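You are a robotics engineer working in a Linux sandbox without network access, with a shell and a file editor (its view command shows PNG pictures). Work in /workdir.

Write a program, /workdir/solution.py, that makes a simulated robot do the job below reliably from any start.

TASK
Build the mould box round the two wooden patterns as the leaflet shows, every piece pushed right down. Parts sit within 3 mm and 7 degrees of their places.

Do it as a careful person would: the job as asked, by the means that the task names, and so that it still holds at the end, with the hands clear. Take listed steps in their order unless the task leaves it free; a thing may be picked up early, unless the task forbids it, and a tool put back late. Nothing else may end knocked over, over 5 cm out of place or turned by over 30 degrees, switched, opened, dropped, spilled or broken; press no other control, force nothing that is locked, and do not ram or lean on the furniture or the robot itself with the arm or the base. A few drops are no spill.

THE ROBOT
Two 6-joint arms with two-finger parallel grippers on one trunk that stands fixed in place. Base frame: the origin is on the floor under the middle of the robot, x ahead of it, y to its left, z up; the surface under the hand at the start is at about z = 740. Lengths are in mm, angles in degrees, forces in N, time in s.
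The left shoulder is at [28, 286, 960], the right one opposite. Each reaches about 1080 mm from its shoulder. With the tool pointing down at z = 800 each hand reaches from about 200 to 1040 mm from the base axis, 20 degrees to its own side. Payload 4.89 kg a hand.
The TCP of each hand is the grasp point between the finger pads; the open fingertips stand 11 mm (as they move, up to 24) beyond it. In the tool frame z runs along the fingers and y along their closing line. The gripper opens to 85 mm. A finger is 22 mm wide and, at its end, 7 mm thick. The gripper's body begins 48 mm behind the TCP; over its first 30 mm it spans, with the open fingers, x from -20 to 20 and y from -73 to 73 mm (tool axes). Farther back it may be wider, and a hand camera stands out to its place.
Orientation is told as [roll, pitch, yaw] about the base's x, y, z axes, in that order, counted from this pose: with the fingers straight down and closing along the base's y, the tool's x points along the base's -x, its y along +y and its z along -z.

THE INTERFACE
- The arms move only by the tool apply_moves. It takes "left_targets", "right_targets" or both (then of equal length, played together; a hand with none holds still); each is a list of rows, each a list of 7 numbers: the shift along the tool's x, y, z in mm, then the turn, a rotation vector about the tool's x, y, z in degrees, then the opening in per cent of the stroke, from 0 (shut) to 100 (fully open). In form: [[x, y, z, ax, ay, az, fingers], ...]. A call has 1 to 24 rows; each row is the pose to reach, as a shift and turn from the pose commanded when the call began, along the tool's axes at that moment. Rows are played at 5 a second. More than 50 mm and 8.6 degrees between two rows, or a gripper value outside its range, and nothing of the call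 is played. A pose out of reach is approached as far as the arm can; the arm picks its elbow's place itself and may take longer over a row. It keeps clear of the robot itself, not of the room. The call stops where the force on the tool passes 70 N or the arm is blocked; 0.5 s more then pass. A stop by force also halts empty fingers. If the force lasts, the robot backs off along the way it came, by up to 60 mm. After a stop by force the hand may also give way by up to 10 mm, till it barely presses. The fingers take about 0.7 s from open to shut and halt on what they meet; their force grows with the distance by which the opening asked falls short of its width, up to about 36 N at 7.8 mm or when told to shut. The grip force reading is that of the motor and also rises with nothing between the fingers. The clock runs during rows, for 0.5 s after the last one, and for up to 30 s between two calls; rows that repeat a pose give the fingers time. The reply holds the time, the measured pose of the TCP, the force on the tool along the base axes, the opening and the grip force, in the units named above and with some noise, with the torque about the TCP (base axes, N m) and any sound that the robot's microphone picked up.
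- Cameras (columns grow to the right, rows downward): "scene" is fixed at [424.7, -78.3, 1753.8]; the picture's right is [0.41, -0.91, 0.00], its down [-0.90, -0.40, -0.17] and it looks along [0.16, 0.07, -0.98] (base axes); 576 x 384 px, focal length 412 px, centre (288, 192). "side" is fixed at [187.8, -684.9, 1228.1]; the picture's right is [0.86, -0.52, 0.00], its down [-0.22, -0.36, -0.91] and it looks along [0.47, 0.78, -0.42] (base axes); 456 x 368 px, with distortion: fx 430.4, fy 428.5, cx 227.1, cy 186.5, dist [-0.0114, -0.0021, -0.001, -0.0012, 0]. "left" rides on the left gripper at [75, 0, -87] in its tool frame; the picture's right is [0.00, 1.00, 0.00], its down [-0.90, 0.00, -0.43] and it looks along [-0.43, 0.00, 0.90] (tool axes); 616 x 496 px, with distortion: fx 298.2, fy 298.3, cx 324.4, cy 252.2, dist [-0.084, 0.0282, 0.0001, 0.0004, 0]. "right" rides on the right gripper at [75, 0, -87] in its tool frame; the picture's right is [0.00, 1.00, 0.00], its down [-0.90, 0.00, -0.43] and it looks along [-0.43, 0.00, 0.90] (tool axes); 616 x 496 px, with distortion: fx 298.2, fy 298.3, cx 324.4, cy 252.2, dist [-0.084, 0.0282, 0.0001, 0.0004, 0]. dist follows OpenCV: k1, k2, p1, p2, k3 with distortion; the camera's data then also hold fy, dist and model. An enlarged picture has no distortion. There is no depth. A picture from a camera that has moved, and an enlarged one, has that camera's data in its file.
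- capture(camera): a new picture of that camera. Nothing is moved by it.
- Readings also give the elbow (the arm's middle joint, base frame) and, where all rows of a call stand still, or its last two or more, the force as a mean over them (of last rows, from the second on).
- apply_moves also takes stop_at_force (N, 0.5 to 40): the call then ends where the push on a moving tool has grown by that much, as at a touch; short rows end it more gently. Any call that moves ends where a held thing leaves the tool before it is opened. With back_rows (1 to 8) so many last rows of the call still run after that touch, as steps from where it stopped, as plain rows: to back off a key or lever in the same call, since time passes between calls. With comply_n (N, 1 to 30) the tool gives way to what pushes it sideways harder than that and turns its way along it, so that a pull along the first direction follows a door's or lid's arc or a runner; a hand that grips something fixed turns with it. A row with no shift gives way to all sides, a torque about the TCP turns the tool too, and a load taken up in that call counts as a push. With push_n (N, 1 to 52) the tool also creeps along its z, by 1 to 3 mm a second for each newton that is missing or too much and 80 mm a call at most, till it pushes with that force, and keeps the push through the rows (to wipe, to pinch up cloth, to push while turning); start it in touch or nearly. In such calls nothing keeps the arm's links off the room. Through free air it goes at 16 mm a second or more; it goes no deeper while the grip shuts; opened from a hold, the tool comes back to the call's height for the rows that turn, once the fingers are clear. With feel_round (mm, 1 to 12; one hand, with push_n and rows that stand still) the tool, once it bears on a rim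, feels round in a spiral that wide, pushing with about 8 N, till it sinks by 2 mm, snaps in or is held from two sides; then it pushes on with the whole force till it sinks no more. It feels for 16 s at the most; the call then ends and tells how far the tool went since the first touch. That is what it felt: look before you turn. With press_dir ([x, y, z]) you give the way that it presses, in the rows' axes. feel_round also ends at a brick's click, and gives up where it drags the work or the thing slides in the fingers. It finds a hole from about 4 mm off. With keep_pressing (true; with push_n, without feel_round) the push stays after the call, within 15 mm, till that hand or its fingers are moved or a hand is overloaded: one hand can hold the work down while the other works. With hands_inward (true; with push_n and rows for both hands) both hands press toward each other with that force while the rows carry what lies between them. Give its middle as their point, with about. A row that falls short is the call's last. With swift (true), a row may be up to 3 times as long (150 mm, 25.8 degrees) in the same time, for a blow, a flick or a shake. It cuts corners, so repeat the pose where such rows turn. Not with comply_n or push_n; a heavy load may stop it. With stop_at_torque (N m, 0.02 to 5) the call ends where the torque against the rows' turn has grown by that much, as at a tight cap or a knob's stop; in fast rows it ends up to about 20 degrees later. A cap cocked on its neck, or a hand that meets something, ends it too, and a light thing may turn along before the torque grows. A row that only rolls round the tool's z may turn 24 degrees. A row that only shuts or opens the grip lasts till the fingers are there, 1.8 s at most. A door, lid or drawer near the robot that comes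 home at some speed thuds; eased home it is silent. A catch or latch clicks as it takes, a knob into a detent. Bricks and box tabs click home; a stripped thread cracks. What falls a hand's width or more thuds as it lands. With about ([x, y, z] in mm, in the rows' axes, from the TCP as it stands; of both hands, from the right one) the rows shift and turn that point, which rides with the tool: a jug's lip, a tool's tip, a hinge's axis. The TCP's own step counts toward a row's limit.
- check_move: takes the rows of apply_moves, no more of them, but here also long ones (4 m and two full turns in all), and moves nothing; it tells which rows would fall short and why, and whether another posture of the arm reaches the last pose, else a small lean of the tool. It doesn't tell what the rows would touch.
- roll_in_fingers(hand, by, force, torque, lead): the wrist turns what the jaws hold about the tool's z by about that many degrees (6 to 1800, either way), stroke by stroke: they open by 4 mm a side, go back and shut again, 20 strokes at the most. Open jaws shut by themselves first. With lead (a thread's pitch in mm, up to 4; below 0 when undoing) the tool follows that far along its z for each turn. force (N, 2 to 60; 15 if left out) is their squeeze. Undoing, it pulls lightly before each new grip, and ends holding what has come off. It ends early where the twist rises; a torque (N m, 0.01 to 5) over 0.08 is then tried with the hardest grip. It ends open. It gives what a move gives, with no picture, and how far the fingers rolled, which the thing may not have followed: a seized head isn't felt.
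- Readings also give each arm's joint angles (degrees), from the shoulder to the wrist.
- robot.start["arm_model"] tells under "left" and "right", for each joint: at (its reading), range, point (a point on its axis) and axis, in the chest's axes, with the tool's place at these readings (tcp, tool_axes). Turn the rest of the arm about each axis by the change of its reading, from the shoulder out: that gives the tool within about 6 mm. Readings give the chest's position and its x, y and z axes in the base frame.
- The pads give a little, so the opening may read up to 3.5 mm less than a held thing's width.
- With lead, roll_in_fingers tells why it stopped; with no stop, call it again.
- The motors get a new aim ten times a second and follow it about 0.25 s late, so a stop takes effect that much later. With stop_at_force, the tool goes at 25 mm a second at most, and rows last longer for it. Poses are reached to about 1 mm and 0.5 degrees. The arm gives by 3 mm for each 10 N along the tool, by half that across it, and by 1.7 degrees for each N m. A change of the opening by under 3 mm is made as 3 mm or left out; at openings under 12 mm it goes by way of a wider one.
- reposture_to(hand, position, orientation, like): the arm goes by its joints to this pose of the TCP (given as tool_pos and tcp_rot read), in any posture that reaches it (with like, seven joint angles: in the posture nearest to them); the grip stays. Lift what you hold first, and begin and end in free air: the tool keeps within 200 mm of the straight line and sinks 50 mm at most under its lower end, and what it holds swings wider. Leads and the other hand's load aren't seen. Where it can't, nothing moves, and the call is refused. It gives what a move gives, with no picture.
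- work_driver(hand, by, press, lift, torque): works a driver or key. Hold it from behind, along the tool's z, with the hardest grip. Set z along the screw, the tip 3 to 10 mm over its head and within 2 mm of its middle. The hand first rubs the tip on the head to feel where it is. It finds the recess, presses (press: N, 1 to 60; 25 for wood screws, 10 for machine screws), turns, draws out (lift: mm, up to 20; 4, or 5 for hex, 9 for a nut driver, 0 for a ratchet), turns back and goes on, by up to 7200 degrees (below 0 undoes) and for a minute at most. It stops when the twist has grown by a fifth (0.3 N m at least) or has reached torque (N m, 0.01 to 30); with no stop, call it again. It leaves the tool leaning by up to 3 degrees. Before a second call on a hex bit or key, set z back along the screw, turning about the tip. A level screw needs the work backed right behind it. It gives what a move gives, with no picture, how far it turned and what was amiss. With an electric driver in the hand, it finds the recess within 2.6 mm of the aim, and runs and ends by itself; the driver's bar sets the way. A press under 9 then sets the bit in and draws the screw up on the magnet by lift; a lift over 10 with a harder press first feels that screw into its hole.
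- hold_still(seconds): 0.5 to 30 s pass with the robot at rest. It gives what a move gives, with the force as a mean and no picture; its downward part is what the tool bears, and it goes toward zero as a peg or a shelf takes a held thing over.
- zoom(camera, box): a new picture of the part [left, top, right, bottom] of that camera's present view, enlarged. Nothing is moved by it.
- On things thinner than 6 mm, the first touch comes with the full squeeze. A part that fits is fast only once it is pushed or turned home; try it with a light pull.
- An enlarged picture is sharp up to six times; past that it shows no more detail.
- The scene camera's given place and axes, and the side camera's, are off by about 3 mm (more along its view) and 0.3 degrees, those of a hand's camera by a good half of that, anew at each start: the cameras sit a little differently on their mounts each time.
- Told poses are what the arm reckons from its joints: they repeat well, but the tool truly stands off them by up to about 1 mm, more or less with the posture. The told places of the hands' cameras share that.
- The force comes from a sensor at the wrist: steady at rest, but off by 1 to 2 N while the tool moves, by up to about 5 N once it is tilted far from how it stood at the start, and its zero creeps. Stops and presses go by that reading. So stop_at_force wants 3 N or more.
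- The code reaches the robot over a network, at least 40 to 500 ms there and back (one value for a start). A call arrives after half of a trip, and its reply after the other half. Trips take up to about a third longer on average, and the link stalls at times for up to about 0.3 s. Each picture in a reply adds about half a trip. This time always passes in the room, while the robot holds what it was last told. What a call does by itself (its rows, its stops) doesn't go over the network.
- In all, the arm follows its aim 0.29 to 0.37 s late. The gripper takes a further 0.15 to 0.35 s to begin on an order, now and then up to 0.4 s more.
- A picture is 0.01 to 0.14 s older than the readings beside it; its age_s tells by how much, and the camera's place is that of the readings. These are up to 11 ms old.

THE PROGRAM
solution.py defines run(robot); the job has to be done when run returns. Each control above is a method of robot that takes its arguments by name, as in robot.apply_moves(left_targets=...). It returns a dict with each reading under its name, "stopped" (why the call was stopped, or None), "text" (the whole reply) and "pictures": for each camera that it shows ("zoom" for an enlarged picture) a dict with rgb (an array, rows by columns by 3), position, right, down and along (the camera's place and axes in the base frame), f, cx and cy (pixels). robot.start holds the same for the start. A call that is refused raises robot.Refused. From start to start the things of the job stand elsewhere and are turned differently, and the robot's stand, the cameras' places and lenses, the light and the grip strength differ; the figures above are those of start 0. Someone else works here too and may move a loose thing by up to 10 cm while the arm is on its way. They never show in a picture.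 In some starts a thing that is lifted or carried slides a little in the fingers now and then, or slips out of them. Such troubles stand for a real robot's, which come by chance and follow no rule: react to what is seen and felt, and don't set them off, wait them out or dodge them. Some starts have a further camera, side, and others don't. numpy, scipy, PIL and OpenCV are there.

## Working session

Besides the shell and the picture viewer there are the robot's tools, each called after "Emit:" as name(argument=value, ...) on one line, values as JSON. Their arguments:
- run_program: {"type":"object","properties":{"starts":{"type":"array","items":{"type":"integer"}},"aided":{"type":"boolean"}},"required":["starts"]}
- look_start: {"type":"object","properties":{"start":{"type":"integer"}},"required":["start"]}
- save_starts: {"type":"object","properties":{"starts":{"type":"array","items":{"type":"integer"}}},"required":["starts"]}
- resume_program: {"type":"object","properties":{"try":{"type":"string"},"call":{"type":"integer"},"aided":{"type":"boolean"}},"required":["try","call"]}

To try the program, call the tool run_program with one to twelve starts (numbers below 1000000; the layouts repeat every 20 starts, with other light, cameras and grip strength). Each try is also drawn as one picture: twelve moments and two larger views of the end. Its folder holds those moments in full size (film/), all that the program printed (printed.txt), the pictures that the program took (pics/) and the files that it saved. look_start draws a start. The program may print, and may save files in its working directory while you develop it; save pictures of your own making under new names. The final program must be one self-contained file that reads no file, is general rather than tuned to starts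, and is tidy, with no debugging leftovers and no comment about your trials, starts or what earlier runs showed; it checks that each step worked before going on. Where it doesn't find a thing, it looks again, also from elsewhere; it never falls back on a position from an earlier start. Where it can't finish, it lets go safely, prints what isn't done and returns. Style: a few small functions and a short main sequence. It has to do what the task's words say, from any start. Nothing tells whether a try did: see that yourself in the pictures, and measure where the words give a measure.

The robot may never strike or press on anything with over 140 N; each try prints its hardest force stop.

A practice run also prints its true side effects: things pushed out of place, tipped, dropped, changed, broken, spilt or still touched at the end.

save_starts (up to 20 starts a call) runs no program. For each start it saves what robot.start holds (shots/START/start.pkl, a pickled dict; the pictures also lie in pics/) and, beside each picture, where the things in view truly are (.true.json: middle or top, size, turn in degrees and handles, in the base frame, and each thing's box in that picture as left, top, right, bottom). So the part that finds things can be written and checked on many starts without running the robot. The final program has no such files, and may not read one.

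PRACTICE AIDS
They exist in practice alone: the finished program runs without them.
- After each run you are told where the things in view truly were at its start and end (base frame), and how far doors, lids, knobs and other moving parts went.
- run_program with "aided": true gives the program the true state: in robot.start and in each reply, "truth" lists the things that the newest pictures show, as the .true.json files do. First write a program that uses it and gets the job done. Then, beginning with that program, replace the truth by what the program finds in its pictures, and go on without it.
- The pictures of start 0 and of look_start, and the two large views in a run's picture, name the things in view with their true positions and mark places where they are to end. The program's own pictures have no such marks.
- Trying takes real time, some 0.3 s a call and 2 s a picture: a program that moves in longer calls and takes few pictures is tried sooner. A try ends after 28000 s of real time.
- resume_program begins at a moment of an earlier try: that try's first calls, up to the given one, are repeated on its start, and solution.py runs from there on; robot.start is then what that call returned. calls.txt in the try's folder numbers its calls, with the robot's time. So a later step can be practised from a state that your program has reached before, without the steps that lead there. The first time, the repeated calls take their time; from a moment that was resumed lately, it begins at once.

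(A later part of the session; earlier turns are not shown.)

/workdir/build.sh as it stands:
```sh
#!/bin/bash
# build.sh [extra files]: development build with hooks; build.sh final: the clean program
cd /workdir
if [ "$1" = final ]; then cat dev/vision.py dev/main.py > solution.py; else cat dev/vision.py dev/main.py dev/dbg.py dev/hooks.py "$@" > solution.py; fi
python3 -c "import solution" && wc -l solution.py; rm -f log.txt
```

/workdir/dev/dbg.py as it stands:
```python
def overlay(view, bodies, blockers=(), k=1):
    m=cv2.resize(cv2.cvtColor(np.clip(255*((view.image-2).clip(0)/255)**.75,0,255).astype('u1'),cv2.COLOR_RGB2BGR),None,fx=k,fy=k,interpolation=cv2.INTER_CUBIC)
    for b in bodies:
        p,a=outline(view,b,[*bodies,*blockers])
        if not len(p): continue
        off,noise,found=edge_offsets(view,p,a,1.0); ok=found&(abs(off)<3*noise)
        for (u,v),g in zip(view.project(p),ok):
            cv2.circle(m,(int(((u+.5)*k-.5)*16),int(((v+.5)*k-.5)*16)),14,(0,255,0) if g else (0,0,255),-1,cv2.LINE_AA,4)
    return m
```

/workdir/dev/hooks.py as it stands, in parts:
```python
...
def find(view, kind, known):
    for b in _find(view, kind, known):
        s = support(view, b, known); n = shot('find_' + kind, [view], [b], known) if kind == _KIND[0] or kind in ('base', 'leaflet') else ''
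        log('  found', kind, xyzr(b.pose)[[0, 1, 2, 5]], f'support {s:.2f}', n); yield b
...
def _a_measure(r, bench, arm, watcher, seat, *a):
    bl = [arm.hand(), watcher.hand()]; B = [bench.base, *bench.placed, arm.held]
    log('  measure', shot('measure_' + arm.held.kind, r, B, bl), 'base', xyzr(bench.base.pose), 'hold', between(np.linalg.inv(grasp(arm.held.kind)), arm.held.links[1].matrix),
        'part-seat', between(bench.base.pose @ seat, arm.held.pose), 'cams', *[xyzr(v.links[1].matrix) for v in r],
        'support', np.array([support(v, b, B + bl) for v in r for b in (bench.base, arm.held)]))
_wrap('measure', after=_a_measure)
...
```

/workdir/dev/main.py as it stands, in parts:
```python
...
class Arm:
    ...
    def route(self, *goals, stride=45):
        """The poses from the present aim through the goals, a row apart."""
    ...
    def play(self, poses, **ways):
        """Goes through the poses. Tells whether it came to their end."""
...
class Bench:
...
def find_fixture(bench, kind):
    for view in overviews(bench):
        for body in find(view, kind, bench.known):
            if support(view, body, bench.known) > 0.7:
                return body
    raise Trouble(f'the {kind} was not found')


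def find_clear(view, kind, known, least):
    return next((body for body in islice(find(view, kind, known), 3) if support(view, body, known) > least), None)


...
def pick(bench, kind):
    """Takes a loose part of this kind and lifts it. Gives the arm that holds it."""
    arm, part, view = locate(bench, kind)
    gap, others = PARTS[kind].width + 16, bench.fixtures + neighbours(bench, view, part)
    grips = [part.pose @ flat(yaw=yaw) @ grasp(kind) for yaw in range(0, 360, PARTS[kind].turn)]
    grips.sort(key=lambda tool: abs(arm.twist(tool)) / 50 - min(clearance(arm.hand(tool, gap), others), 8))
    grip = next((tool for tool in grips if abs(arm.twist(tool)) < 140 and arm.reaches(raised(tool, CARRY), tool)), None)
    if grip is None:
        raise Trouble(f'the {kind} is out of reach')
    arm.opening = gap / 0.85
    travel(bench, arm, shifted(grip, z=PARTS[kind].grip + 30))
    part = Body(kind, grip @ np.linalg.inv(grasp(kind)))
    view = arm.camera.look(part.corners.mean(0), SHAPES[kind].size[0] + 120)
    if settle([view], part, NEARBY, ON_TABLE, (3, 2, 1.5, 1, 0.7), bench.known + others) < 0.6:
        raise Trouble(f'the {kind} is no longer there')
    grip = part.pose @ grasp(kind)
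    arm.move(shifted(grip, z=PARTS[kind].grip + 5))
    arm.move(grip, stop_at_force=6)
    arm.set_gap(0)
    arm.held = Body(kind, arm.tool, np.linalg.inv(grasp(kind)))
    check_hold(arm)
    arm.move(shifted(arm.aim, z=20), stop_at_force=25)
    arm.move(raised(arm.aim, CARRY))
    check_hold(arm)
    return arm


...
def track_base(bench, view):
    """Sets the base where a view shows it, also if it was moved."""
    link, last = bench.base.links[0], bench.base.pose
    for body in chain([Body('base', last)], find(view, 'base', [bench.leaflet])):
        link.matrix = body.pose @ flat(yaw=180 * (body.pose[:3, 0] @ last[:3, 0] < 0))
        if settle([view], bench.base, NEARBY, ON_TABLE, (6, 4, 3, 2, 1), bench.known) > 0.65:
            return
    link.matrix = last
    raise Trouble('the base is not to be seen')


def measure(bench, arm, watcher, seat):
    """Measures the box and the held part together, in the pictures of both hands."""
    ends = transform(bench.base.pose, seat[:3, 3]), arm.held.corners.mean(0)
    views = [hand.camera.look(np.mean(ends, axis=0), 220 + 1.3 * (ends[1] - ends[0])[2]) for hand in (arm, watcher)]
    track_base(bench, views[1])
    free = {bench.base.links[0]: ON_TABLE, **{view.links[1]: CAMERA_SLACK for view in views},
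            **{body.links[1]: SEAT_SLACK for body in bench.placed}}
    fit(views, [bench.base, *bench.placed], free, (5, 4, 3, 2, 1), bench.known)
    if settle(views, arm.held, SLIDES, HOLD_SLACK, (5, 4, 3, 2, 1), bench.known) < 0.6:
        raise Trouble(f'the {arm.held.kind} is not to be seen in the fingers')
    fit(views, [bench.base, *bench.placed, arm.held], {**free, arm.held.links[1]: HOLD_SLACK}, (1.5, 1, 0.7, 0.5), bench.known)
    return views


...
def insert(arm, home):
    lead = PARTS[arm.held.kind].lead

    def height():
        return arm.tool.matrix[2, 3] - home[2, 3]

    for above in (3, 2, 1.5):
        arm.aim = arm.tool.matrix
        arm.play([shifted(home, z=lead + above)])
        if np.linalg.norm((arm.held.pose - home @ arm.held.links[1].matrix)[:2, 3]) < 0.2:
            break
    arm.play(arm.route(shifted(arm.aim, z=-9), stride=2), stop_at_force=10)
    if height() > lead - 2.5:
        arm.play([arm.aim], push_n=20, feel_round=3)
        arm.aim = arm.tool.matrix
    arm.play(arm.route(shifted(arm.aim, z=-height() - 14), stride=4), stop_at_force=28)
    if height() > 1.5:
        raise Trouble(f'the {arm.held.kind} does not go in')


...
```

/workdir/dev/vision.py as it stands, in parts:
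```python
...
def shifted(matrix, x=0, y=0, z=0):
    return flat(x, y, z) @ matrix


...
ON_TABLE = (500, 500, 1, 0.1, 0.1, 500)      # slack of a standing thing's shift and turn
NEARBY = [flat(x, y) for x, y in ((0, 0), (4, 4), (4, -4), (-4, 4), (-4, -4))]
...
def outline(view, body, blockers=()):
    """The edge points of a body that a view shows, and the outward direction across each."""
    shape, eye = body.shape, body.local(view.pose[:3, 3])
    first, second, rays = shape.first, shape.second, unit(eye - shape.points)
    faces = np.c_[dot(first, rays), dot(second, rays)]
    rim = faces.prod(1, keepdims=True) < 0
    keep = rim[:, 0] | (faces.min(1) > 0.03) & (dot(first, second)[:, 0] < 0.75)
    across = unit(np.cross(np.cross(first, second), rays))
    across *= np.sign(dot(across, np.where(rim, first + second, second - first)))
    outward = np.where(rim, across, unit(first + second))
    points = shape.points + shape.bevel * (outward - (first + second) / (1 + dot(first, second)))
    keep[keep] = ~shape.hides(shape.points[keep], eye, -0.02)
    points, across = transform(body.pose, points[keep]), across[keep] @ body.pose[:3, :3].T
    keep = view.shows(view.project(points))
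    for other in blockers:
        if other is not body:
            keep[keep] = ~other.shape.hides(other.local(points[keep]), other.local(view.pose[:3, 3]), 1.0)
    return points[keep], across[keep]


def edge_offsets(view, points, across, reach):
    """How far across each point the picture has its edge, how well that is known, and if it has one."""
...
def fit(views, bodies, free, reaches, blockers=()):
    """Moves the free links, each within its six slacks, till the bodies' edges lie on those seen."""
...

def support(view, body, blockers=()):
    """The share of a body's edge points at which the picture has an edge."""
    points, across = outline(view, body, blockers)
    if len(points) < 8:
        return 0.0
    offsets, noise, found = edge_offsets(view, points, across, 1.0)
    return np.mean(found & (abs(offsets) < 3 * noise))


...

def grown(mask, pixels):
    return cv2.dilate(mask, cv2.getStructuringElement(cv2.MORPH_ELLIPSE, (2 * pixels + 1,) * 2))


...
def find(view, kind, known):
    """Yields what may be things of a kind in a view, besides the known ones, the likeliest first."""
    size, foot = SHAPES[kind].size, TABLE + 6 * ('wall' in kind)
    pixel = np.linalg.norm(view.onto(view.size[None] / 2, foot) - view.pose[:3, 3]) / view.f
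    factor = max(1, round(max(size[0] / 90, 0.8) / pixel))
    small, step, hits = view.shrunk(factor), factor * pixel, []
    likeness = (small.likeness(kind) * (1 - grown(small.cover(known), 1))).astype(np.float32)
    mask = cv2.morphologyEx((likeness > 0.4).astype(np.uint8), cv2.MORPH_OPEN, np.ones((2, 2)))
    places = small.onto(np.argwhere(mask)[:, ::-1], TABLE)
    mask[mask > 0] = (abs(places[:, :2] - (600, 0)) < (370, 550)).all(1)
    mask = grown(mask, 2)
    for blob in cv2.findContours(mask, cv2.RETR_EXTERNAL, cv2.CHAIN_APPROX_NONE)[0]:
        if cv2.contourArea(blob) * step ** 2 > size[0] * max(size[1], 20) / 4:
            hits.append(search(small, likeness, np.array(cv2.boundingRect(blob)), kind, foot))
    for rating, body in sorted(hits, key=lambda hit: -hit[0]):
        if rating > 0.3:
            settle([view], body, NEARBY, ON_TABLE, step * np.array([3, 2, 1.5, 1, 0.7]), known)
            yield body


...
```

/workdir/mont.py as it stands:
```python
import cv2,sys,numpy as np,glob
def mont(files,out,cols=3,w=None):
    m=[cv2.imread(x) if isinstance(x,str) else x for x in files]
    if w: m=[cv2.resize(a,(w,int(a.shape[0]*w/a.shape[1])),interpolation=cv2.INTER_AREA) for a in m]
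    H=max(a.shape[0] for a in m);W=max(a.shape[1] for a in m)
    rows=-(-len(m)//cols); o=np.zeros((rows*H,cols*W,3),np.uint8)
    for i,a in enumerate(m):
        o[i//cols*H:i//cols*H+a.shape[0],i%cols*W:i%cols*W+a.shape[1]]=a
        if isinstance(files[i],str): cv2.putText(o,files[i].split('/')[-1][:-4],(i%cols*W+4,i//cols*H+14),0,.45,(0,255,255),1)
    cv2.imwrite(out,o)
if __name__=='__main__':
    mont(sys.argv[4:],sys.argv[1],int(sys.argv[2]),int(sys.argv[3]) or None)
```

```bash
cd /workdir; sed -n '/PLACE long/,$p' runs/014_start0/log.txt | grep -v "^  \(File\|  \)" | cut -c1-330 | sed -n '1,18p;60,140p'
```

```text
[79 88s] === PLACE long wall left [ 0. 33. 18.]
[80 90s]     l 9  [671.1, 28.9, 949.9] [0.1, 0.0, -84.0] F [-0.5, -0.6, -0.6] T [0.05, -0.06, -0.01] gap 6.0  
[81 91s]     l 2  [672.9, 30.2, 949.8] [0.1, 0.0, -84.0] F [-0.4, -0.2, -0.2] T [0.0, -0.05, -0.01] gap 6.0  
[83 94s]     r 13  [505.6, -171.0, 1003.3] [-0.1, -20.2, 50.0] F [0.7, 0.2, 0.4] T [-0.03, 0.12, -0.05] gap 85.2  
[85 96s]   measure 17 base [640.61  25.31 740.36   0.01  -0.04 -83.8 ] hold [ 0.65  0.01  1.   -0.04  0.03  0.16] part-seat [ -0.64  -0.19 115.43   0.04   0.06  -0.04] cams [-0.25  1.11  0.5   0.05 -0.19 -0.07] [ 0.77  0.39  0.96 -0.1   0.07 -0.12] support [1.   0.97 0.93 0.98]
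[86 98s]     l 4  [673.3, 29.8, 882.4] [0.1, 0.0, -84.0] F [0.0, -0.2, 0.1] T [0.02, -0.03, 0.02] gap 6.0  
[87 100s]     l 1 {'stop_at_force': 6} [673.5, 29.9, 847.1] [0.1, 0.0, -84.0] F [-0.7, -0.3, -0.7] T [0.04, -0.1, -0.02] gap 6.0  
[89 101s]   measure 18 base [640.64  25.24 740.6   -0.02  -0.04 -83.82] hold [ 1.52  0.02 -0.36  0.11  0.07  0.07] part-seat [ 0.44  0.31 11.15  0.23  0.11 -0.11] cams [-0.57  1.05  0.41  0.   -0.15  0.01] [ 0.49  0.28  1.27 -0.14  0.12 -0.08] support [0.89 1.   0.95 0.99]
[89 101s]   insert home [673.43  30.47 835.94  -0.13  -0.11 -83.89]
[90 103s]     l 1  [673.0, 31.0, 846.8] [-0.4, -0.2, -84.0] F [-0.7, -0.5, -0.7] T [0.06, -0.12, 0.01] gap 6.0  
[91 103s]     l 1  [673.3, 29.9, 845.5] [0.0, -0.1, -83.6] F [-0.8, -0.5, 0.1] T [0.06, -0.13, 0.0] gap 6.0  
[92 104s]     l 1  [674.0, 31.1, 845.3] [0.0, -0.1, -84.1] F [-0.2, -0.7, 0.2] T [0.08, -0.03, 0.01] gap 6.0  
[93 106s]     l 5 {'stop_at_force': 10} [673.5, 30.4, 839.8] [0.0, 0.0, -84.0] F [-1.4, -0.1, 6.0] T [0.08, -0.02, 0.04] gap 6.0  
[94 110s]     l 5 {'stop_at_force': 28} [673.8, 30.3, 835.6] [0.0, -0.1, -84.0] F [-0.2, -0.5, 1.1] T [0.03, -0.03, 0.04] gap 6.0 STOP row 5 (left hand): force 
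[95 111s]     l 2  [673.8, 30.4, 834.5] [0.0, -0.1, -84.0] F [-0.8, -0.6, 0.1] T [0.05, -0.12, 0.0] gap 12.8  
[96 112s]     l 2  [673.8, 31.0, 875.6] [0.0, -0.1, -84.0] F [-0.3, -0.4, 0.0] T [0.04, -0.05, -0.05] gap 12.8  
[96 112s] === PICK long wall
[97 113s]     l 18  [450.3, 600.2, 1050.4] [0.0, 0.1, 0.1] F [-0.5, -0.6, 0.1] T [0.04, -0.11, -0.03] gap 85.2  
[139 167s]     r 2  [711.2, -279.3, 825.1] [0.0, 0.1, 34.4] F [-0.2, 0.9, -0.4] T [-0.12, -0.02, -0.01] gap 6.0  
[140 169s]     r 2 {'stop_at_force': 25} [711.4, -279.3, 845.1] [0.0, 0.1, 34.4] F [0.3, 0.4, -0.8] T [-0.07, 0.01, -0.04] gap 6.0  
[141 170s]     r 4  [711.8, -279.0, 950.3] [0.0, 0.1, 34.4] F [0.0, 0.2, -1.2] T [-0.04, 0.01, 0.0] gap 6.0  
[141 170s] === PLACE cross wall right [ 0.  0. 26.]
[142 172s]     r 10  [639.8, 25.8, 953.2] [0.1, 0.1, 6.4] F [0.2, 0.2, -0.5] T [-0.04, 0.01, 0.0] gap 6.0  
[144 175s]     l 13  [439.9, 194.6, 1009.5] [0.6, -20.0, -40.4] F [-0.3, -0.4, 0.2] T [0.02, -0.02, 0.03] gap 85.2  
[146 177s]   measure 30 base [640.04  25.7  740.65  -0.02   0.01 -83.91] hold [ 1.11 -0.14  0.44 -0.13 -0.33  0.05] part-seat [  0.71   0.13 109.49  -0.03  -0.24   0.36] cams [ 0.79  0.25  1.99 -0.18  0.03 -0.01] [-0.72  0.17 -1.31 -0.02 -0.18  0.08] support [0.95 1.   0.77 0.97]
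[147 179s]     r 3  [638.0, 26.2, 953.5] [0.0, 0.4, 6.1] F [-0.2, 0.2, -0.7] T [-0.03, -0.03, 0.0] gap 6.0  
[148 180s]     r 1 {'stop_at_force': 6} [638.1, 26.4, 917.7] [0.0, 0.4, 6.1] F [0.0, -0.5, -0.5] T [0.07, 0.0, -0.01] gap 6.0  
[150 183s]   measure 31 base [639.9   26.15 740.63  -0.02   0.02 -83.89] hold [ 1.02 -0.24 -0.42 -0.18 -0.27  0.02] part-seat [-1.32  0.24 73.15 -0.2   0.12  0.01] cams [ 1.2   0.42  1.98 -0.16  0.06 -0.01] [-0.68 -0.04 -1.44 -0.   -0.16  0.05] support [1.   1.   0.78 0.99]
[150 183s]   insert home [639.28  26.03 844.55   0.2    0.28   6.09]
[151 184s]     r 1  [639.3, 25.9, 917.7] [0.0, 0.4, 6.1] F [-0.1, 0.2, -0.6] T [-0.05, -0.01, 0.01] gap 6.0  
[152 185s]     r 1  [639.2, 25.5, 916.5] [0.6, 0.1, 6.1] F [-0.2, 0.8, -0.9] T [-0.1, -0.03, 0.02] gap 6.0  
[153 187s]     r 5 {'stop_at_force': 10} [639.9, 25.5, 909.2] [0.6, 0.2, 6.1] F [0.2, -0.5, 2.8] T [-0.04, 0.07, 0.02] gap 6.0  
[154 197s]     r 20 {'stop_at_force': 28} [639.5, 26.0, 845.3] [0.6, 0.1, 6.1] F [0.1, 0.3, -0.6] T [-0.04, -0.13, 0.01] gap 6.0 STOP row 20 (right hand): force 
[155 198s]     r 2  [639.6, 26.2, 844.2] [0.6, 0.1, 6.1] F [-0.4, 0.2, -0.2] T [-0.02, -0.07, 0.0] gap 12.8  
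[156 199s]     r 2  [639.9, 25.8, 884.9] [0.6, 0.1, 6.1] F [-0.3, 0.1, -0.4] T [-0.01, -0.04, -0.01] gap 12.8  
[156 199s] === PICK cross wall
[157 201s]     l 13  [450.9, 600.2, 1052.2] [0.4, -0.3, -0.1] F [-0.4, -0.2, -0.3] T [-0.01, -0.05, -0.04] gap 85.2  
[158 201s]     l 2  [449.9, 599.6, 1050.4] [0.2, 0.2, -0.1] F [-0.6, -0.4, -0.1] T [0.03, -0.1, -0.01] gap 85.2  
[159 203s]     r 19  [450.2, -599.2, 1050.4] [-0.1, 0.0, 0.2] F [-0.1, 0.6, -0.2] T [-0.09, -0.01, -0.02] gap 85.2  
[160 204s]   found cross wall [ 654.52 -200.73  746.33   34.61] support 0.88 32
[160 204s]   found cross wall [ 680.62 -238.77  745.81   34.44] support 0.86 33
[162 206s]     r 14  [634.0, -200.3, 950.1] [-0.1, 0.0, 0.2] F [-0.1, 0.5, -0.1] T [-0.06, 0.0, -0.01] gap 85.2  
[163 207s]   found cross wall [ 686.16 -240.95  746.46   34.42] support 0.90 34
[163 208s]   found cross wall [ 660.14 -202.9   746.49   34.47] support 0.93 35
[163 208s]   found lock [ 556.16 -170.7   739.62   24.1 ] support 0.90 
[165 210s]     r 9  [685.7, -240.7, 870.7] [-0.4, 0.1, 34.3] F [-0.3, 0.1, -0.1] T [-0.02, -0.07, 0.0] gap 21.5  
[167 211s]     r 2  [685.7, -240.6, 845.6] [0.1, 0.0, 34.2] F [-0.3, 0.5, 0.4] T [-0.06, -0.07, -0.03] gap 21.5  
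[168 212s]     r 2 {'stop_at_force': 6} [686.0, -240.6, 824.4] [0.1, 0.0, 34.2] F [-0.5, 0.6, 0.0] T [-0.1, -0.08, 0.0] gap 21.5  
[169 213s]     r 2  [686.0, -240.7, 824.5] [0.1, 0.0, 34.2] F [0.1, 0.6, 0.1] T [-0.11, -0.01, 0.02] gap 6.0  
[170 214s]     r 2 {'stop_at_force': 25} [685.8, -240.6, 844.1] [0.1, 0.0, 34.2] F [-0.4, 1.0, -0.5] T [-0.14, -0.05, -0.04] gap 6.0  
[171 216s]     r 4  [686.0, -240.4, 950.0] [0.1, 0.1, 34.2] F [-0.5, 0.1, -1.0] T [-0.02, -0.1, -0.02] gap 6.0  
[171 216s] === PLACE cross wall right [-60.   0.  26.]
[172 218s]     r 11  [633.3, 86.6, 953.6] [-0.2, 0.0, 6.3] F [0.2, 0.6, -0.2] T [-0.08, 0.03, -0.01] gap 6.0  
[174 220s]     l 11  [431.7, 254.2, 1010.8] [0.3, -19.9, -40.0] F [-0.2, -0.7, 0.0] T [0.04, -0.05, 0.01] gap 85.2  
[176 223s]   found base [ 620.85 -334.55  740.46  117.64] support 0.23 36
[176 223s]   found base [644.81  12.68 746.8   96.17] support 0.39 37
[176 223s] TROUBLE in measure the base is not to be seen
[176 223s] Traceback (most recent call last):
<run_path>.Trouble: the base is not to be seen

[176 223s] end
```

```bash
cd /workdir/runs/014_start0; python3 ../../mont.py /tmp/m.png 1 0 dbg_031* dbg_037*
```

```text
(no output)
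```

View /tmp/m.png

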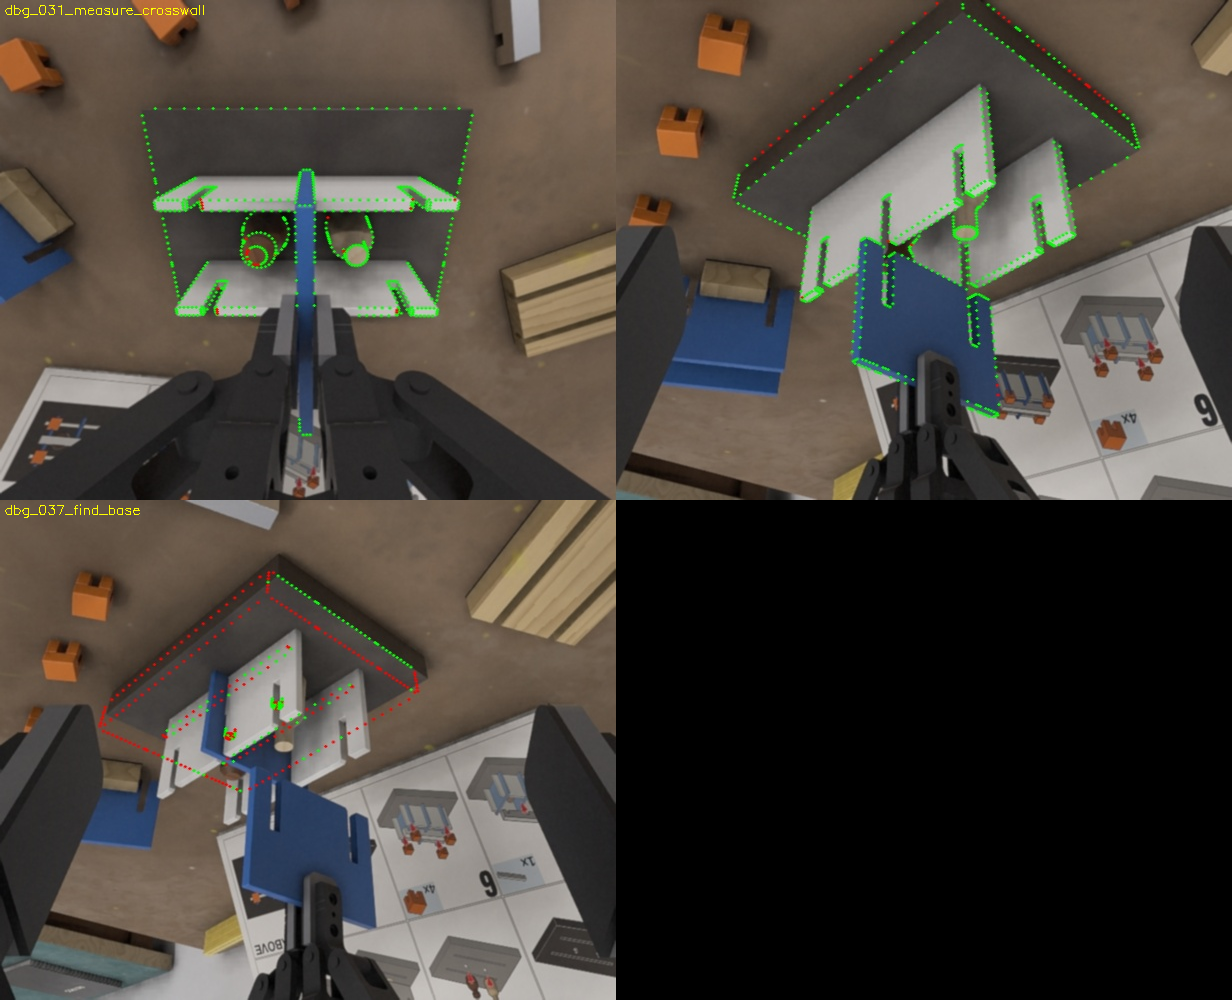

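```bash
cd /workdir; python3 - <<'E'
s=open('dev/vision.py').read()
a=s.index("def support(view"); b=s.index("def grown(")
s=s[:a]+'''def support(views, bodies, blockers=()):
    """The share of the bodies' edge points at which the pictures have an edge."""
    borne = []
    for view, body in product(views, bodies):
        points, across = outline(view, body, [*bodies, *blockers])
        if len(points):
            offsets, noise, found = edge_offsets(view, points, across, 1.0)
            borne += list(found & (abs(offsets) < 3 * noise))
    return sum(borne) / max(len(borne), 12)


def settle(views, bodies, starts, slack, reaches, blockers):
    """Fits the first body's last link from several starts and keeps the best fit. Gives its support."""
    link, fits = bodies[0].links[-1], []
    first = link.matrix
    for start in starts:
        link.matrix = first @ start
        fit(views, bodies, {link: slack}, reaches, blockers)
        fits.append((support(views, bodies, blockers), link.matrix))
        if fits[-1][0] > 0.85:
            break
    best, link.matrix = max(fits, key=lambda result: result[0])
    return best


'''+s[b:]
s=s.replace("settle([view], body, NEARBY","settle([view], [body], NEARBY")
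s=s.replace("""        if other is not body:
            keep[keep]""","""        if other is not body and keep.any():
            keep[keep]""")
s=s.replace("    for other in blockers:\n        if other is not body and","    for other in set(blockers):\n        if other is not body and")
open('dev/vision.py','w').write(s)

s=open('dev/main.py').read()
s=s.replace("support(view, body, bench.known)","support([view], [body], bench.known)").replace("support(view, body, known)","support([view], [body], known)")
s=s.replace("settle([view], part,","settle([view], [part],").replace("settle([view], bench.base, NEARBY, ON_TABLE, (6, 4, 3, 2, 1), bench.known) > 0.65","settle([view], [bench.base, *bench.placed], NEARBY, ON_TABLE, (6, 4, 3, 2, 1), bench.known) > 0.6").replace("settle(views, arm.held,","settle(views, [arm.held],")
a=s.index("    for above in (3, 2, 1.5):"); b=s.index("    if height() > lead - 2.5:")
s=s[:a]+"""    arm.play([shifted(home, z=lead + 2)])
    arm.play(arm.route(shifted(home, z=lead - 7), stride=2), stop_at_force=10)
"""+s[b:]
open('dev/main.py','w').write(s)
s=open('dev/hooks.py').read()
s=s.replace("support(view, b, known)","support([view], [b], known)").replace("support(v, b, B + bl)","support([v], [b], B + bl)")
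open('dev/hooks.py','w').write(s)
E
./build.sh
```

```text
851 solution.py
```

Emit:
run_program(starts=[0,3])

```text
start 0: the program ran to its end; ended at 585 s after 355 calls; force stops 0; side effects: none; picture: runs/015_start0/film.png
truly, at the start (base frame, mm): mould box base middle [640.0, 27.0, 758.0], turned -84.0 degrees; bottle pattern middle [468.0, 259.0, 770.0], turned -3.0 degrees; skittle pattern middle [570.0, 216.0, 770.0], turned -24.0 degrees; long wall middle [661.0, 267.0, 785.0], turned -60.0 degrees; long wall middle [703.0, 290.0, 785.0], turned -60.0 degrees; cross wall middle [660.0, -202.0, 781.0], turned 35.0 degrees; cross wall middle [687.0, -240.0, 781.0], turned 35.0 degrees; cross wall middle [713.0, -278.0, 781.0], turned 35.0 degrees; hold-down bar middle [449.0, 121.0, 751.0], turned 25.0 degrees; corner lock middle [516.0, -76.0, 751.0], turned 41.0 degrees; corner lock middle [557.0, -171.0, 751.0], turned 24.0 degrees; corner lock middle [488.0, 3.0, 751.0], turned -56.0 degrees; corner lock middle [478.0, -223.0, 751.0], turned -82.0 degrees; cross wall rack middle [687.0, -240.0, 751.0], turned -55.0 degrees; long wall rack middle [682.0, 278.0, 751.0], turned -60.0 degrees; leaflet middle [929.0, -18.0, 873.0], turned -91.0 degrees
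truly, at the end (base frame, mm): mould box base middle [640.0, 27.0, 758.0], turned -84.0 degrees; bottle pattern middle [638.0, 56.0, 796.0], turned 26.0 degrees; skittle pattern middle [644.0, -3.0, 796.0], turned 16.0 degrees; long wall middle [608.0, 23.0, 797.0], turned -84.0 degrees; long wall middle [673.0, 30.0, 797.0], turned -84.0 degrees; cross wall middle [647.0, -33.0, 801.0], turned 6.0 degrees; cross wall middle [634.0, 87.0, 801.0], turned 6.0 degrees; cross wall middle [641.0, 27.0, 801.0], turned 6.0 degrees; hold-down bar middle [640.0, 27.0, 837.0], turned -84.0 degrees; corner lock middle [615.0, -36.0, 835.0], turned 6.0 degrees; corner lock middle [602.0, 83.0, 835.0], turned 6.0 degrees; corner lock middle [679.0, -29.0, 835.0], turned -83.0 degrees; corner lock middle [667.0, 90.0, 835.0], turned -84.0 degrees

start 3: the program ran to its end; ended at 240 s after 146 calls; force stops 0; side effects: mb cross0 is still touched; picture: runs/015_start3/film.png
truly, at the start (base frame, mm): mould box base middle [554.0, 129.0, 758.0], turned -87.0 degrees; bottle pattern middle [351.0, 241.0, 770.0], turned -179.0 degrees; skittle pattern middle [341.0, 321.0, 770.0], turned -7.0 degrees; long wall middle [489.0, 365.0, 785.0], turned -95.0 degrees; long wall middle [537.0, 360.0, 785.0], turned -95.0 degrees; cross wall middle [553.0, -99.0, 781.0], turned 23.0 degrees; cross wall middle [571.0, -141.0, 781.0], turned 23.0 degrees; cross wall middle [589.0, -183.0, 781.0], turned 23.0 degrees; hold-down bar middle [375.0, 100.0, 751.0], turned 25.0 degrees; corner lock middle [457.0, -230.0, 751.0], turned 0.0 degrees; corner lock middle [542.0, -17.0, 751.0], turned -142.0 degrees; corner lock middle [474.0, -137.0, 751.0], turned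 -83.0 degrees; corner lock middle [677.0, -196.0, 751.0], turned -91.0 degrees; cross wall rack middle [571.0, -141.0, 751.0], turned -67.0 degrees; long wall rack middle [513.0, 362.0, 751.0], turned -95.0 degrees; leaflet middle [820.0, 102.0, 873.0], turned -87.0 degrees
truly, at the end (base frame, mm): mould box base middle [554.0, 129.0, 758.0], turned -87.0 degrees; bottle pattern middle [553.0, 159.0, 796.0], turned -149.0 degrees; skittle pattern middle [556.0, 99.0, 796.0], turned 15.0 degrees; long wall middle [587.0, 131.0, 797.0], turned -87.0 degrees; long wall middle [525.0, 127.0, 797.0], turned -87.0 degrees; cross wall middle [556.0, 129.0, 835.0], turned 3.0 degrees; cross wall middle [571.0, -141.0, 781.0], turned 23.0 degrees; cross wall middle [589.0, -183.0, 781.0], turned 23.0 degrees; hold-down bar middle [375.0, 100.0, 751.0], turned 25.0 degrees; corner lock middle [457.0, -230.0, 751.0], turned 0.0 degrees; corner lock middle [542.0, -17.0, 751.0], turned -142.0 degrees; corner lock middle [474.0, -137.0, 751.0], turned -83.0 degrees; corner lock middle [677.0, -196.0, 751.0], turned -91.0 degrees; leaflet middle [820.0, 102.0, 873.0], turned -87.0 degrees; long wall rack middle [512.0, 362.0, 751.0], turned -95.0 degrees; cross wall rack middle [571.0, -141.0, 751.0], turned -67.0 degrees
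ne 849, in run
    try: _run(_Spy(robot))
         ~~~~^^^^^^^^^^^^^
  File "solution.py", line 780, in run
    place(bench, pick(bench, kind), seat)
    ~~~~~^^^^^^^^^^^^^^^^^^^^^^^^^^^^^^^^
  File "solution.py", line 823, in g
    try: r = f(*a, **k)
             ~^^^^^^^^^
  File "solution.py", line 747, in place
    insert(arm, home())
    ~~~~~~^^^^^^^^^^^^^
  File "solution.py", line 823, in g
    try: r = f(*a, **k)
             ~^^^^^^^^^
  File "solution.py", line 765, in insert
    raise Trouble(f'the {arm.held.kind} does not go in')
<run_path>.Trouble: the cross wall does not go in
```

View /workdir/runs/015_start0/film.png

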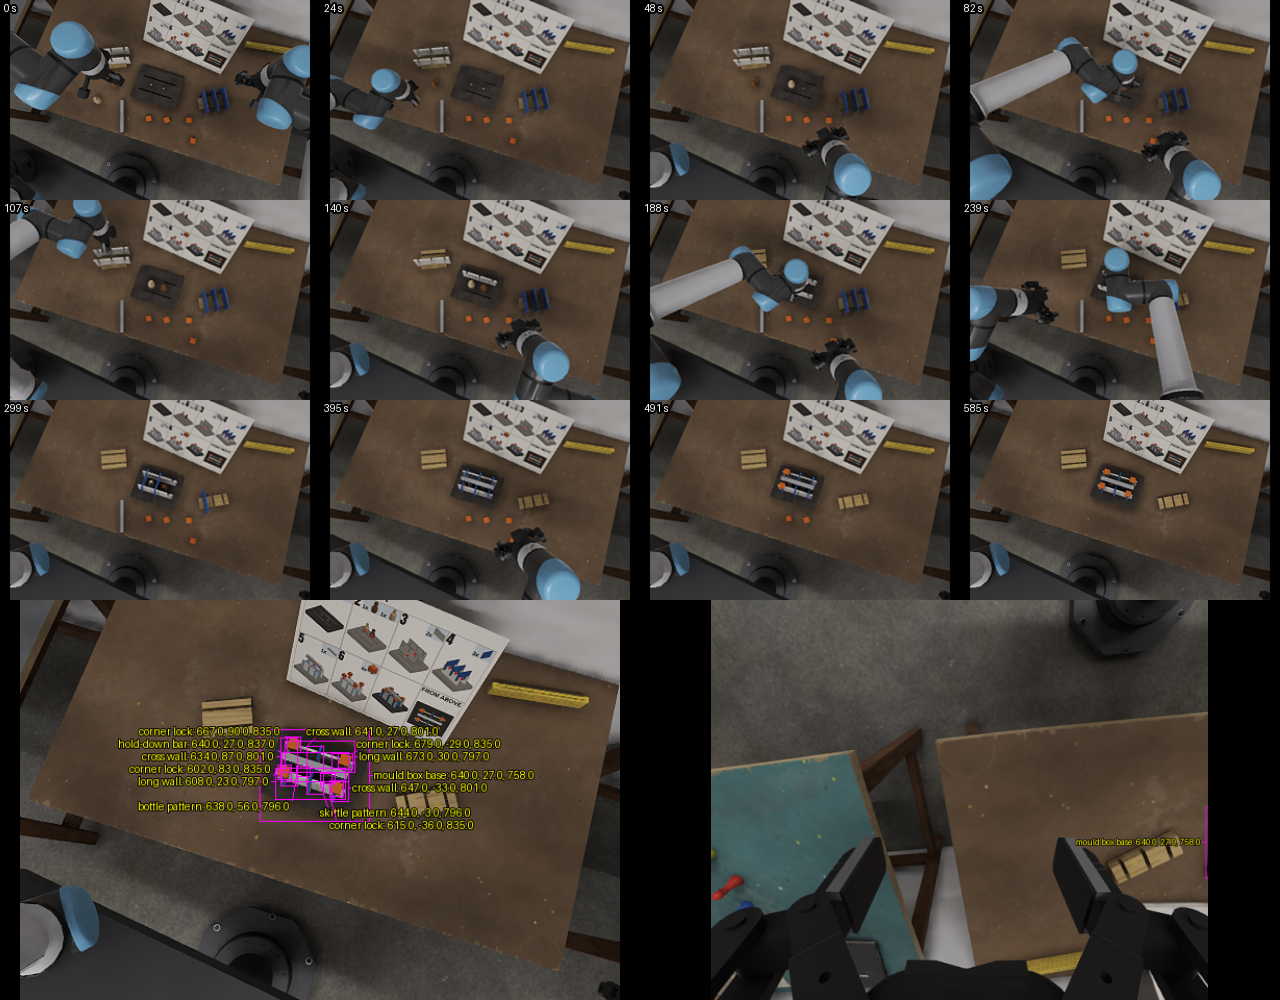

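```bash
cd /workdir; sed -n '/PLACE bar/,$p' runs/015_start0/log.txt | awk '/measure/{m=$0} /insert home/{print m; c=7} c>0{print; c--}' | cut -c1-420; echo; tail -1 runs/015_start0/log.txt;  grep -B12 TROUBLE runs/015_start3/log.txt | cut -c1-330
```

```text
[230 349s]   measure 47 base [640.28  24.79 740.1   -0.11   0.03 -83.78] hold [ 3.14  0.1  -0.5   1.12 -0.2  -0.01] part-seat [ 0.68 -1.19 14.41  0.13 -0.33  0.17] cams [-1.14  1.21  0.41 -0.06 -0.07 -0.03] [ 0.59  0.67  1.08  0.    0.11 -0.02] support [1.   1.   0.87 1.  ]
[230 349s]   insert home [640.8   27.81 862.6   -1.23   0.23 -83.77]
[231 351s]     l 1  [639.8, 27.4, 874.3] [-1.3, 0.3, -83.6] F [-0.5, -0.3, -0.6] T [0.02, -0.08, -0.02] gap 16.0  
[232 354s]     l 5 {'stop_at_force': 10} [640.3, 27.3, 868.0] [-1.2, 0.3, -83.6] F [-1.5, 0.7, 5.1] T [0.03, -0.04, -0.01] gap 16.0  
[233 360s]     l 5 {'stop_at_force': 28} [640.9, 27.0, 860.8] [-0.9, 0.0, -83.6] F [-5.6, 2.2, 30.2] T [0.08, -0.18, -0.01] gap 16.0  
[234 364s]     l 2  [640.8, 27.1, 860.8] [-0.9, 0.0, -83.6] F [-0.5, -0.4, 0.6] T [0.02, -0.09, 0.0] gap 22.8  
[235 364s]     l 2  [639.8, 28.0, 886.3] [-1.5, 0.3, -83.6] F [-0.8, -0.6, -0.2] T [0.05, -0.12, -0.04] gap 22.8  
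[235 364s] === PICK lock
[259 395s]   measure 55 base [640.36  25.94 740.53  -0.05  -0.04 -83.81] hold [ 0.93 -0.18 -0.67  0.06  1.62 -0.24] part-seat [ 0.32 -1.04 17.4   0.    0.57 -0.43] cams [ 0.92  0.25  1.89 -0.27  0.16 -0.05] [-0.65  0.13 -1.36  0.   -0.15  0.02] support [1.   0.98 0.96 1.  ]
[259 395s]   insert home [664.77  89.23 863.09  -0.1   -1.57   6.43]
[260 396s]     r 1  [664.7, 88.9, 878.4] [0.2, -1.7, 6.4] F [0.0, 0.4, -0.1] T [-0.06, 0.03, -0.02] gap 24.0  
[261 399s]     r 5 {'stop_at_force': 10} [665.3, 88.6, 869.3] [0.2, -1.7, 6.4] F [-0.1, 0.6, 0.5] T [-0.07, 0.01, 0.0] gap 24.0  
[262 403s]     r 6 {'stop_at_force': 28} [665.6, 88.8, 863.2] [0.2, -2.0, 6.4] F [-2.8, -2.1, 25.4] T [-0.19, 0.16, -0.02] gap 24.0  
[263 407s]     r 2  [666.6, 89.5, 862.5] [0.2, -2.0, 6.4] F [-0.1, 0.4, 0.5] T [-0.07, 0.02, -0.02] gap 30.8  
[264 407s]     r 2  [665.0, 88.6, 889.0] [0.0, -1.6, 6.4] F [0.1, 0.6, -0.1] T [-0.08, 0.03, -0.03] gap 30.8  
[264 407s] === PICK lock
[289 436s]   measure 62 base [639.98  25.9  740.63  -0.03   0.04 -83.81] hold [-1.01 -0.21  0.66  0.01  2.11 -0.25] part-seat [-0.75  0.79 15.66 -0.03 -0.12 -0.03] cams [ 0.96  0.69  1.64 -0.03  0.11 -0.1 ] [-0.74 -0.49 -1.21 -0.06 -0.2   0.02] support [0.77 1.   0.9  1.  ]
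[289 436s]   insert home [600.4   82.09 862.04   0.03  -2.08   6.43]
[290 437s]     r 1  [599.3, 82.6, 875.8] [0.0, -2.2, 6.4] F [-0.2, -0.1, 0.3] T [0.02, 0.0, -0.01] gap 24.0  
[291 441s]     r 5 {'stop_at_force': 10} [600.1, 82.4, 867.0] [0.0, -2.4, 6.3] F [2.0, 0.6, 0.4] T [0.01, -0.08, -0.03] gap 24.0  
[292 447s]     r 5 {'stop_at_force': 28} [601.1, 82.9, 862.3] [0.0, -2.2, 6.4] F [0.1, -0.1, 2.1] T [0.04, -0.02, -0.03] gap 24.0 STOP row 5 (right hand): force 
[293 448s]     r 2  [600.1, 82.2, 862.0] [0.0, -2.2, 6.4] F [-0.3, -0.1, 0.1] T [0.02, -0.02, -0.02] gap 30.8  
[294 449s]     r 2  [600.0, 82.4, 902.4] [0.0, -2.2, 6.4] F [-0.6, 0.6, 0.0] T [-0.08, -0.07, -0.03] gap 30.8  
[294 449s] === PICK lock
[317 478s]   measure 68 base [639.89  26.28 740.59  -0.01   0.03 -83.86] hold [ 1.05 -0.21 -0.03 -0.08  1.85 -0.15] part-seat [-1.02 -0.32 15.86 -0.51  0.24  0.4 ] cams [ 1.55  0.    1.79 -0.21 -0.11 -0.12] [-0.77  0.43 -0.98  0.08 -0.19 -0.05] support [0.94 0.98 1.   0.96]
[317 478s]   insert home [676.86 -30.01 862.54   0.11  -1.84   6.29]
[318 480s]     r 1  [676.0, -30.0, 876.4] [0.2, -1.9, 6.6] F [-0.4, 0.6, 0.5] T [-0.08, -0.02, -0.02] gap 24.0  
[319 484s]     r 5 {'stop_at_force': 10} [676.1, -30.0, 867.6] [0.2, -2.1, 6.6] F [2.4, 0.3, 0.5] T [-0.06, -0.08, -0.06] gap 24.0  
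[320 489s]     r 5 {'stop_at_force': 28} [676.7, -30.1, 862.1] [0.2, -2.2, 6.7] F [0.9, 0.7, 0.4] T [-0.08, 0.07, -0.02] gap 24.0 STOP row 5 (right hand): force 
[321 491s]     r 2  [675.6, -30.1, 861.2] [0.1, -1.8, 6.7] F [-0.3, 0.5, 0.4] T [-0.07, 0.01, 0.0] gap 30.8  
[322 492s]     r 2  [676.3, -29.8, 901.6] [0.1, -1.8, 6.6] F [0.0, -0.2, -0.4] T [0.07, 0.03, -0.03] gap 30.8  
[322 492s] === PICK lock
[348 524s]   measure 72 base [639.75  26.16 740.52   0.05  -0.05 -83.96] hold [-2.27 -0.17 -0.1   0.01  1.91 -0.28] part-seat [ 0.78  0.45 16.31  0.05  0.25 -0.22] cams [ 1.33  0.23  2.   -0.01  0.04 -0.01] [-0.99  0.43 -1.21  0.13 -0.18 -0.06] support [0.96 1.   0.88 1.  ]
[348 524s]   insert home [614.11 -36.62 862.69  -0.06  -1.95   6.32]
[349 525s]     r 1  [614.7, -36.2, 876.8] [0.1, -2.1, 6.1] F [-0.7, 0.3, 0.5] T [-0.02, -0.06, 0.0] gap 24.0  
[350 528s]     r 5 {'stop_at_force': 10} [615.0, -36.4, 868.7] [0.1, -2.1, 6.1] F [-0.1, 0.4, 0.7] T [-0.08, 0.01, 0.0] gap 24.0  
[351 534s]     r 6 {'stop_at_force': 28} [615.7, -36.3, 862.6] [0.1, -2.1, 6.1] F [0.4, 1.0, 1.2] T [-0.1, -0.09, 0.02] gap 24.0 STOP row 6 (right hand): force 
[352 536s]     r 2  [615.7, -36.3, 862.5] [0.1, -2.1, 6.1] F [-0.3, 0.5, 0.4] T [-0.08, -0.01, 0.0] gap 30.8  
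[353 537s]     r 2  [615.1, -35.4, 902.1] [0.1, -2.2, 6.1] F [-0.2, 0.3, 0.2] T [-0.03, 0.0, -0.02] gap 30.8  
[354 538s]     l 14  [449.1, 600.2, 1049.8] [0.0, 0.0, 0.2] F [-0.1, -0.4, 0.1] T [0.0, -0.02, -0.01] gap 85.2  

[355 540s] end
[134 180s]     r 4  [553.3, -98.8, 949.8] [0.1, 0.0, 23.1] F [-0.1, 0.3, -0.4] T [-0.05, -0.01, 0.0] gap 6.1  
[134 180s] === PLACE cross wall right [ 0.  0. 26.]
[135 182s]     r 9  [554.6, 130.2, 953.0] [-0.1, -0.2, 3.3] F [0.3, -0.2, -0.2] T [0.02, 0.03, 0.0] gap 6.1  
[137 184s]     l 11  [353.6, 298.4, 1010.7] [0.0, -20.2, -39.9] F [0.4, 1.4, -0.1] T [-0.17, 0.08, -0.08] gap 85.1  
[139 186s]   measure 32 base [553.85 129.45 739.92  -0.06  -0.07 -86.62] hold [-0.74 -0.03  1.47  0.04  0.05 -0.  ] part-seat [  0.17   0.37 111.05   0.01  -0.21  -0.09] cams [ 1.17 -0.07  0.69 -0.4  -0.01  0.16] [-0.86  0.85 -0.16  0.1   0.01  0.02] support [0.98 0.95 0.83 0.99]
[140 188s]     r 3  [554.8, 129.7, 950.9] [-0.1, -0.2, 3.3] F [-0.2, 0.0, 0.2] T [0.0, -0.04, 0.0] gap 6.1  
[141 190s]     r 1 {'stop_at_force': 6} [554.9, 129.8, 915.3] [-0.1, -0.2, 3.3] F [0.6, -0.4, 0.6] T [0.04, 0.08, 0.02] gap 6.1  
[143 192s]   measure 33 base [553.65 128.9  740.02  -0.06  -0.05 -86.66] hold [-1.17  0.05  1.76 -0.02 -0.21 -0.04] part-seat [ 0.28  0.66 73.54 -0.07 -0.48 -0.08] cams [ 1.05  0.15  0.59 -0.32 -0.13  0.16] [-1.25  0.76  0.13  0.07 -0.    0.06] support [0.95 1.   0.78 1.  ]
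[143 192s]   insert home [555.22 129.01 841.75  -0.03   0.28   3.38]
[144 194s]     r 1  [555.5, 129.3, 913.1] [0.0, 0.5, 3.3] F [-0.1, -0.1, -0.1] T [0.02, -0.01, 0.01] gap 6.1  
[145 196s]     r 5 {'stop_at_force': 10} [555.6, 129.2, 906.4] [-0.1, 0.3, 3.4] F [0.0, -0.5, 5.0] T [-0.07, 0.06, 0.02] gap 6.1  
[146 202s]     r 20 {'stop_at_force': 28} [556.5, 129.4, 876.2] [0.1, -0.2, 3.4] F [2.9, 0.2, 1.6] T [-0.02, -0.01, 0.02] gap 6.1 STOP row 13 (right hand): force 
[146 202s] TROUBLE in insert the cross wall does not go in
```

```bash
cd /workdir; cat > solution.py <<'E'
def run(robot):
    def show(r): print(r['right_tool_pos'], r['right_tcp_rot'], r['right_wrist_force'], r['right_ft_torque'], r['time_s'], r['stopped'], {a:b for a,b in r.items() if not a.startswith(('left','right','chest','time','text','stopped','pictures'))})
    show(robot.start)
    show(robot.apply_moves(right_targets=[[0,0,0,0,0,0,0]], push_n=20, feel_round=3))
    show(robot.apply_moves(right_targets=[[0,0,0,0,0,0,0]]))
    show(robot.apply_moves(right_targets=[[0,0,4*i,0,0,0,0] for i in range(1,12)], stop_at_force=28))
E
```

```text
(no output)
```

Emit:
resume_program(try="015_start3", call=146)

```text
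start 3: the program ran to its end; ended at 258 s after 3 calls; force stops 0; side effects: mb cross0 is still touched; picture: runs/016_start3/film.png
truly, at the start (base frame, mm): mould box base middle [554.0, 129.0, 758.0], turned -87.0 degrees; bottle pattern middle [351.0, 241.0, 770.0], turned -179.0 degrees; skittle pattern middle [341.0, 321.0, 770.0], turned -7.0 degrees; long wall middle [489.0, 365.0, 785.0], turned -95.0 degrees; long wall middle [537.0, 360.0, 785.0], turned -95.0 degrees; cross wall middle [553.0, -99.0, 781.0], turned 23.0 degrees; cross wall middle [571.0, -141.0, 781.0], turned 23.0 degrees; cross wall middle [589.0, -183.0, 781.0], turned 23.0 degrees; hold-down bar middle [375.0, 100.0, 751.0], turned 25.0 degrees; corner lock middle [457.0, -230.0, 751.0], turned 0.0 degrees; corner lock middle [542.0, -17.0, 751.0], turned -142.0 degrees; corner lock middle [474.0, -137.0, 751.0], turned -83.0 degrees; corner lock middle [677.0, -196.0, 751.0], turned -91.0 degrees; cross wall rack middle [571.0, -141.0, 751.0], turned -67.0 degrees; long wall rack middle [513.0, 362.0, 751.0], turned -95.0 degrees; leaflet middle [820.0, 102.0, 873.0], turned -87.0 degrees
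truly, at the end (base frame, mm): mould box base middle [554.0, 129.0, 758.0], turned -87.0 degrees; bottle pattern middle [553.0, 159.0, 796.0], turned -149.0 degrees; skittle pattern middle [556.0, 99.0, 796.0], turned 15.0 degrees; long wall middle [587.0, 131.0, 797.0], turned -86.0 degrees; long wall middle [522.0, 127.0, 797.0], turned -87.0 degrees; cross wall middle [554.0, 129.0, 801.0], turned 3.0 degrees; cross wall middle [571.0, -141.0, 781.0], turned 23.0 degrees; cross wall middle [589.0, -183.0, 781.0], turned 23.0 degrees; hold-down bar middle [375.0, 100.0, 751.0], turned 25.0 degrees; corner lock middle [457.0, -230.0, 751.0], turned 0.0 degrees; corner lock middle [542.0, -17.0, 751.0], turned -142.0 degrees; corner lock middle [474.0, -137.0, 751.0], turned -83.0 degrees; corner lock middle [677.0, -196.0, 751.0], turned -91.0 degrees; long wall rack middle [512.0, 362.0, 751.0], turned -95.0 degrees; leaflet middle [820.0, 102.0, 873.0], turned -87.0 degrees; cross wall rack middle [571.0, -141.0, 751.0], turned -67.0 degrees
[556.6, 129.4, 876.5] [0.1, -0.2, 3.4] [2.9, 0.2, 1.6] [-0.02, -0.01, 0.02] 240.4 stopped in row 13 (right hand): the force on the tool changed by as much as was asked; the commanded pose now lies on the row's line, as far along as the tool got {'arm_model': {'left': {'at': [2.72, 9.35, 0.0, 96.13, 105.49, 90.07, 2.69], 'range': [[-170.0, 170.0], [-95.0, 112.0], [0.0, 0.0], [2.0, 164.0], [-66.0, 273.0], [-170.0, 170.0], [-175.0, 175.0]], 'point': [[60.0, 420.0, 0.0], [53.5, 282.2, 0.0], [53.5, 282.2, 0.0], [128.7, 409.7, 419.4], [506.0, 391.8, 314.7], [500.0, 265.0, 314.7], [599.9, 260.3, 214.7]], 'axis': [[0.0, 0.0, -1.0], [0.0474, 0.9989, 0.0], [0.0, 0.0, 0.0], [0.0474, 0.9989, 0.0], [-0.0474, -0.9989, 0.0], [0.9989, -0.0474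, 0.0001], [-0.0001, -0.0012, 1.0]], 'slides': [False, False, False, False, False, False, False], 'tcp': [599.9, 260.5, 72.7], 'tool_axes': [[-1.0, 0.0006, -0.0001], [0.0006, 1.0, 0.0012], [0.0001, 0.0012, -1.0]]}, 'right': {'at': [1.64, 11.29, 0.0, 95.05, 106.31, 90.06, 1.57], 'range': [[-170.0, 170.0], [-95.0, 112.0], [0.0, 0.0], [2.0, 164.0], [-66.0, 273.0], [-170.0, 170.0], [-175.0, 175.0]], 'point': [[60.0, -420.0, 0.0], [56.1, -282.1, 0.0], [56.1, -282.1, 0.0], [143.0, -410.6, 416.8], [519.0, -399.9, 306.5], [515.4, -272.9, 306.5], [615.3, -270.2, 206.4]], 'axis': [[0.0, 0.0, 1.0], [-0.0286, 0.9996, 0.0], [0.0, 0.0, 0.0], [-0.0286, 0.9996, 0.0], [0.0286, -0.9996, 0.0], [-0.9996, -0.0286, 0.0006], [-0.0006, -0.001, -1.0]], 'slides': [False, False, False, False, False, False, False], 'tcp': [615.2, -270.3, 64.4], 'tool_axes': [[-1.0, -0.0012, 0.0006], [-0.0012, 1.0, -0.001], [-0.0006, -0.001, -1.0]]}}}
[554.1, 129.5, 842.3] [-0.1, -1.0, 3.0] [0.9, -0.3, 1.2] [0.08, 0.01, 0.0] 254.9 stopped in row 1 (right hand): it sank and bears again, or is held from two sides; the commanded pose is now the measured one {'the right tool went since the first touch': [-1.7, -0.4, -34.3]}
[554.1, 129.5, 842.3] [-0.1, -1.0, 3.0] [0.5, -0.1, 0.4] [0.01, 0.04, 0.01] 255.9 None {}
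[554.1, 129.6, 842.3] [-0.1, -1.1, 3.0] [-0.3, -0.7, 2.4] [-0.02, 0.03, 0.02] 257.5 stopped in row 5 (right hand): the force on the tool changed by as much as was asked; the commanded pose now lies on the row's line, as far along as the tool got {}
```

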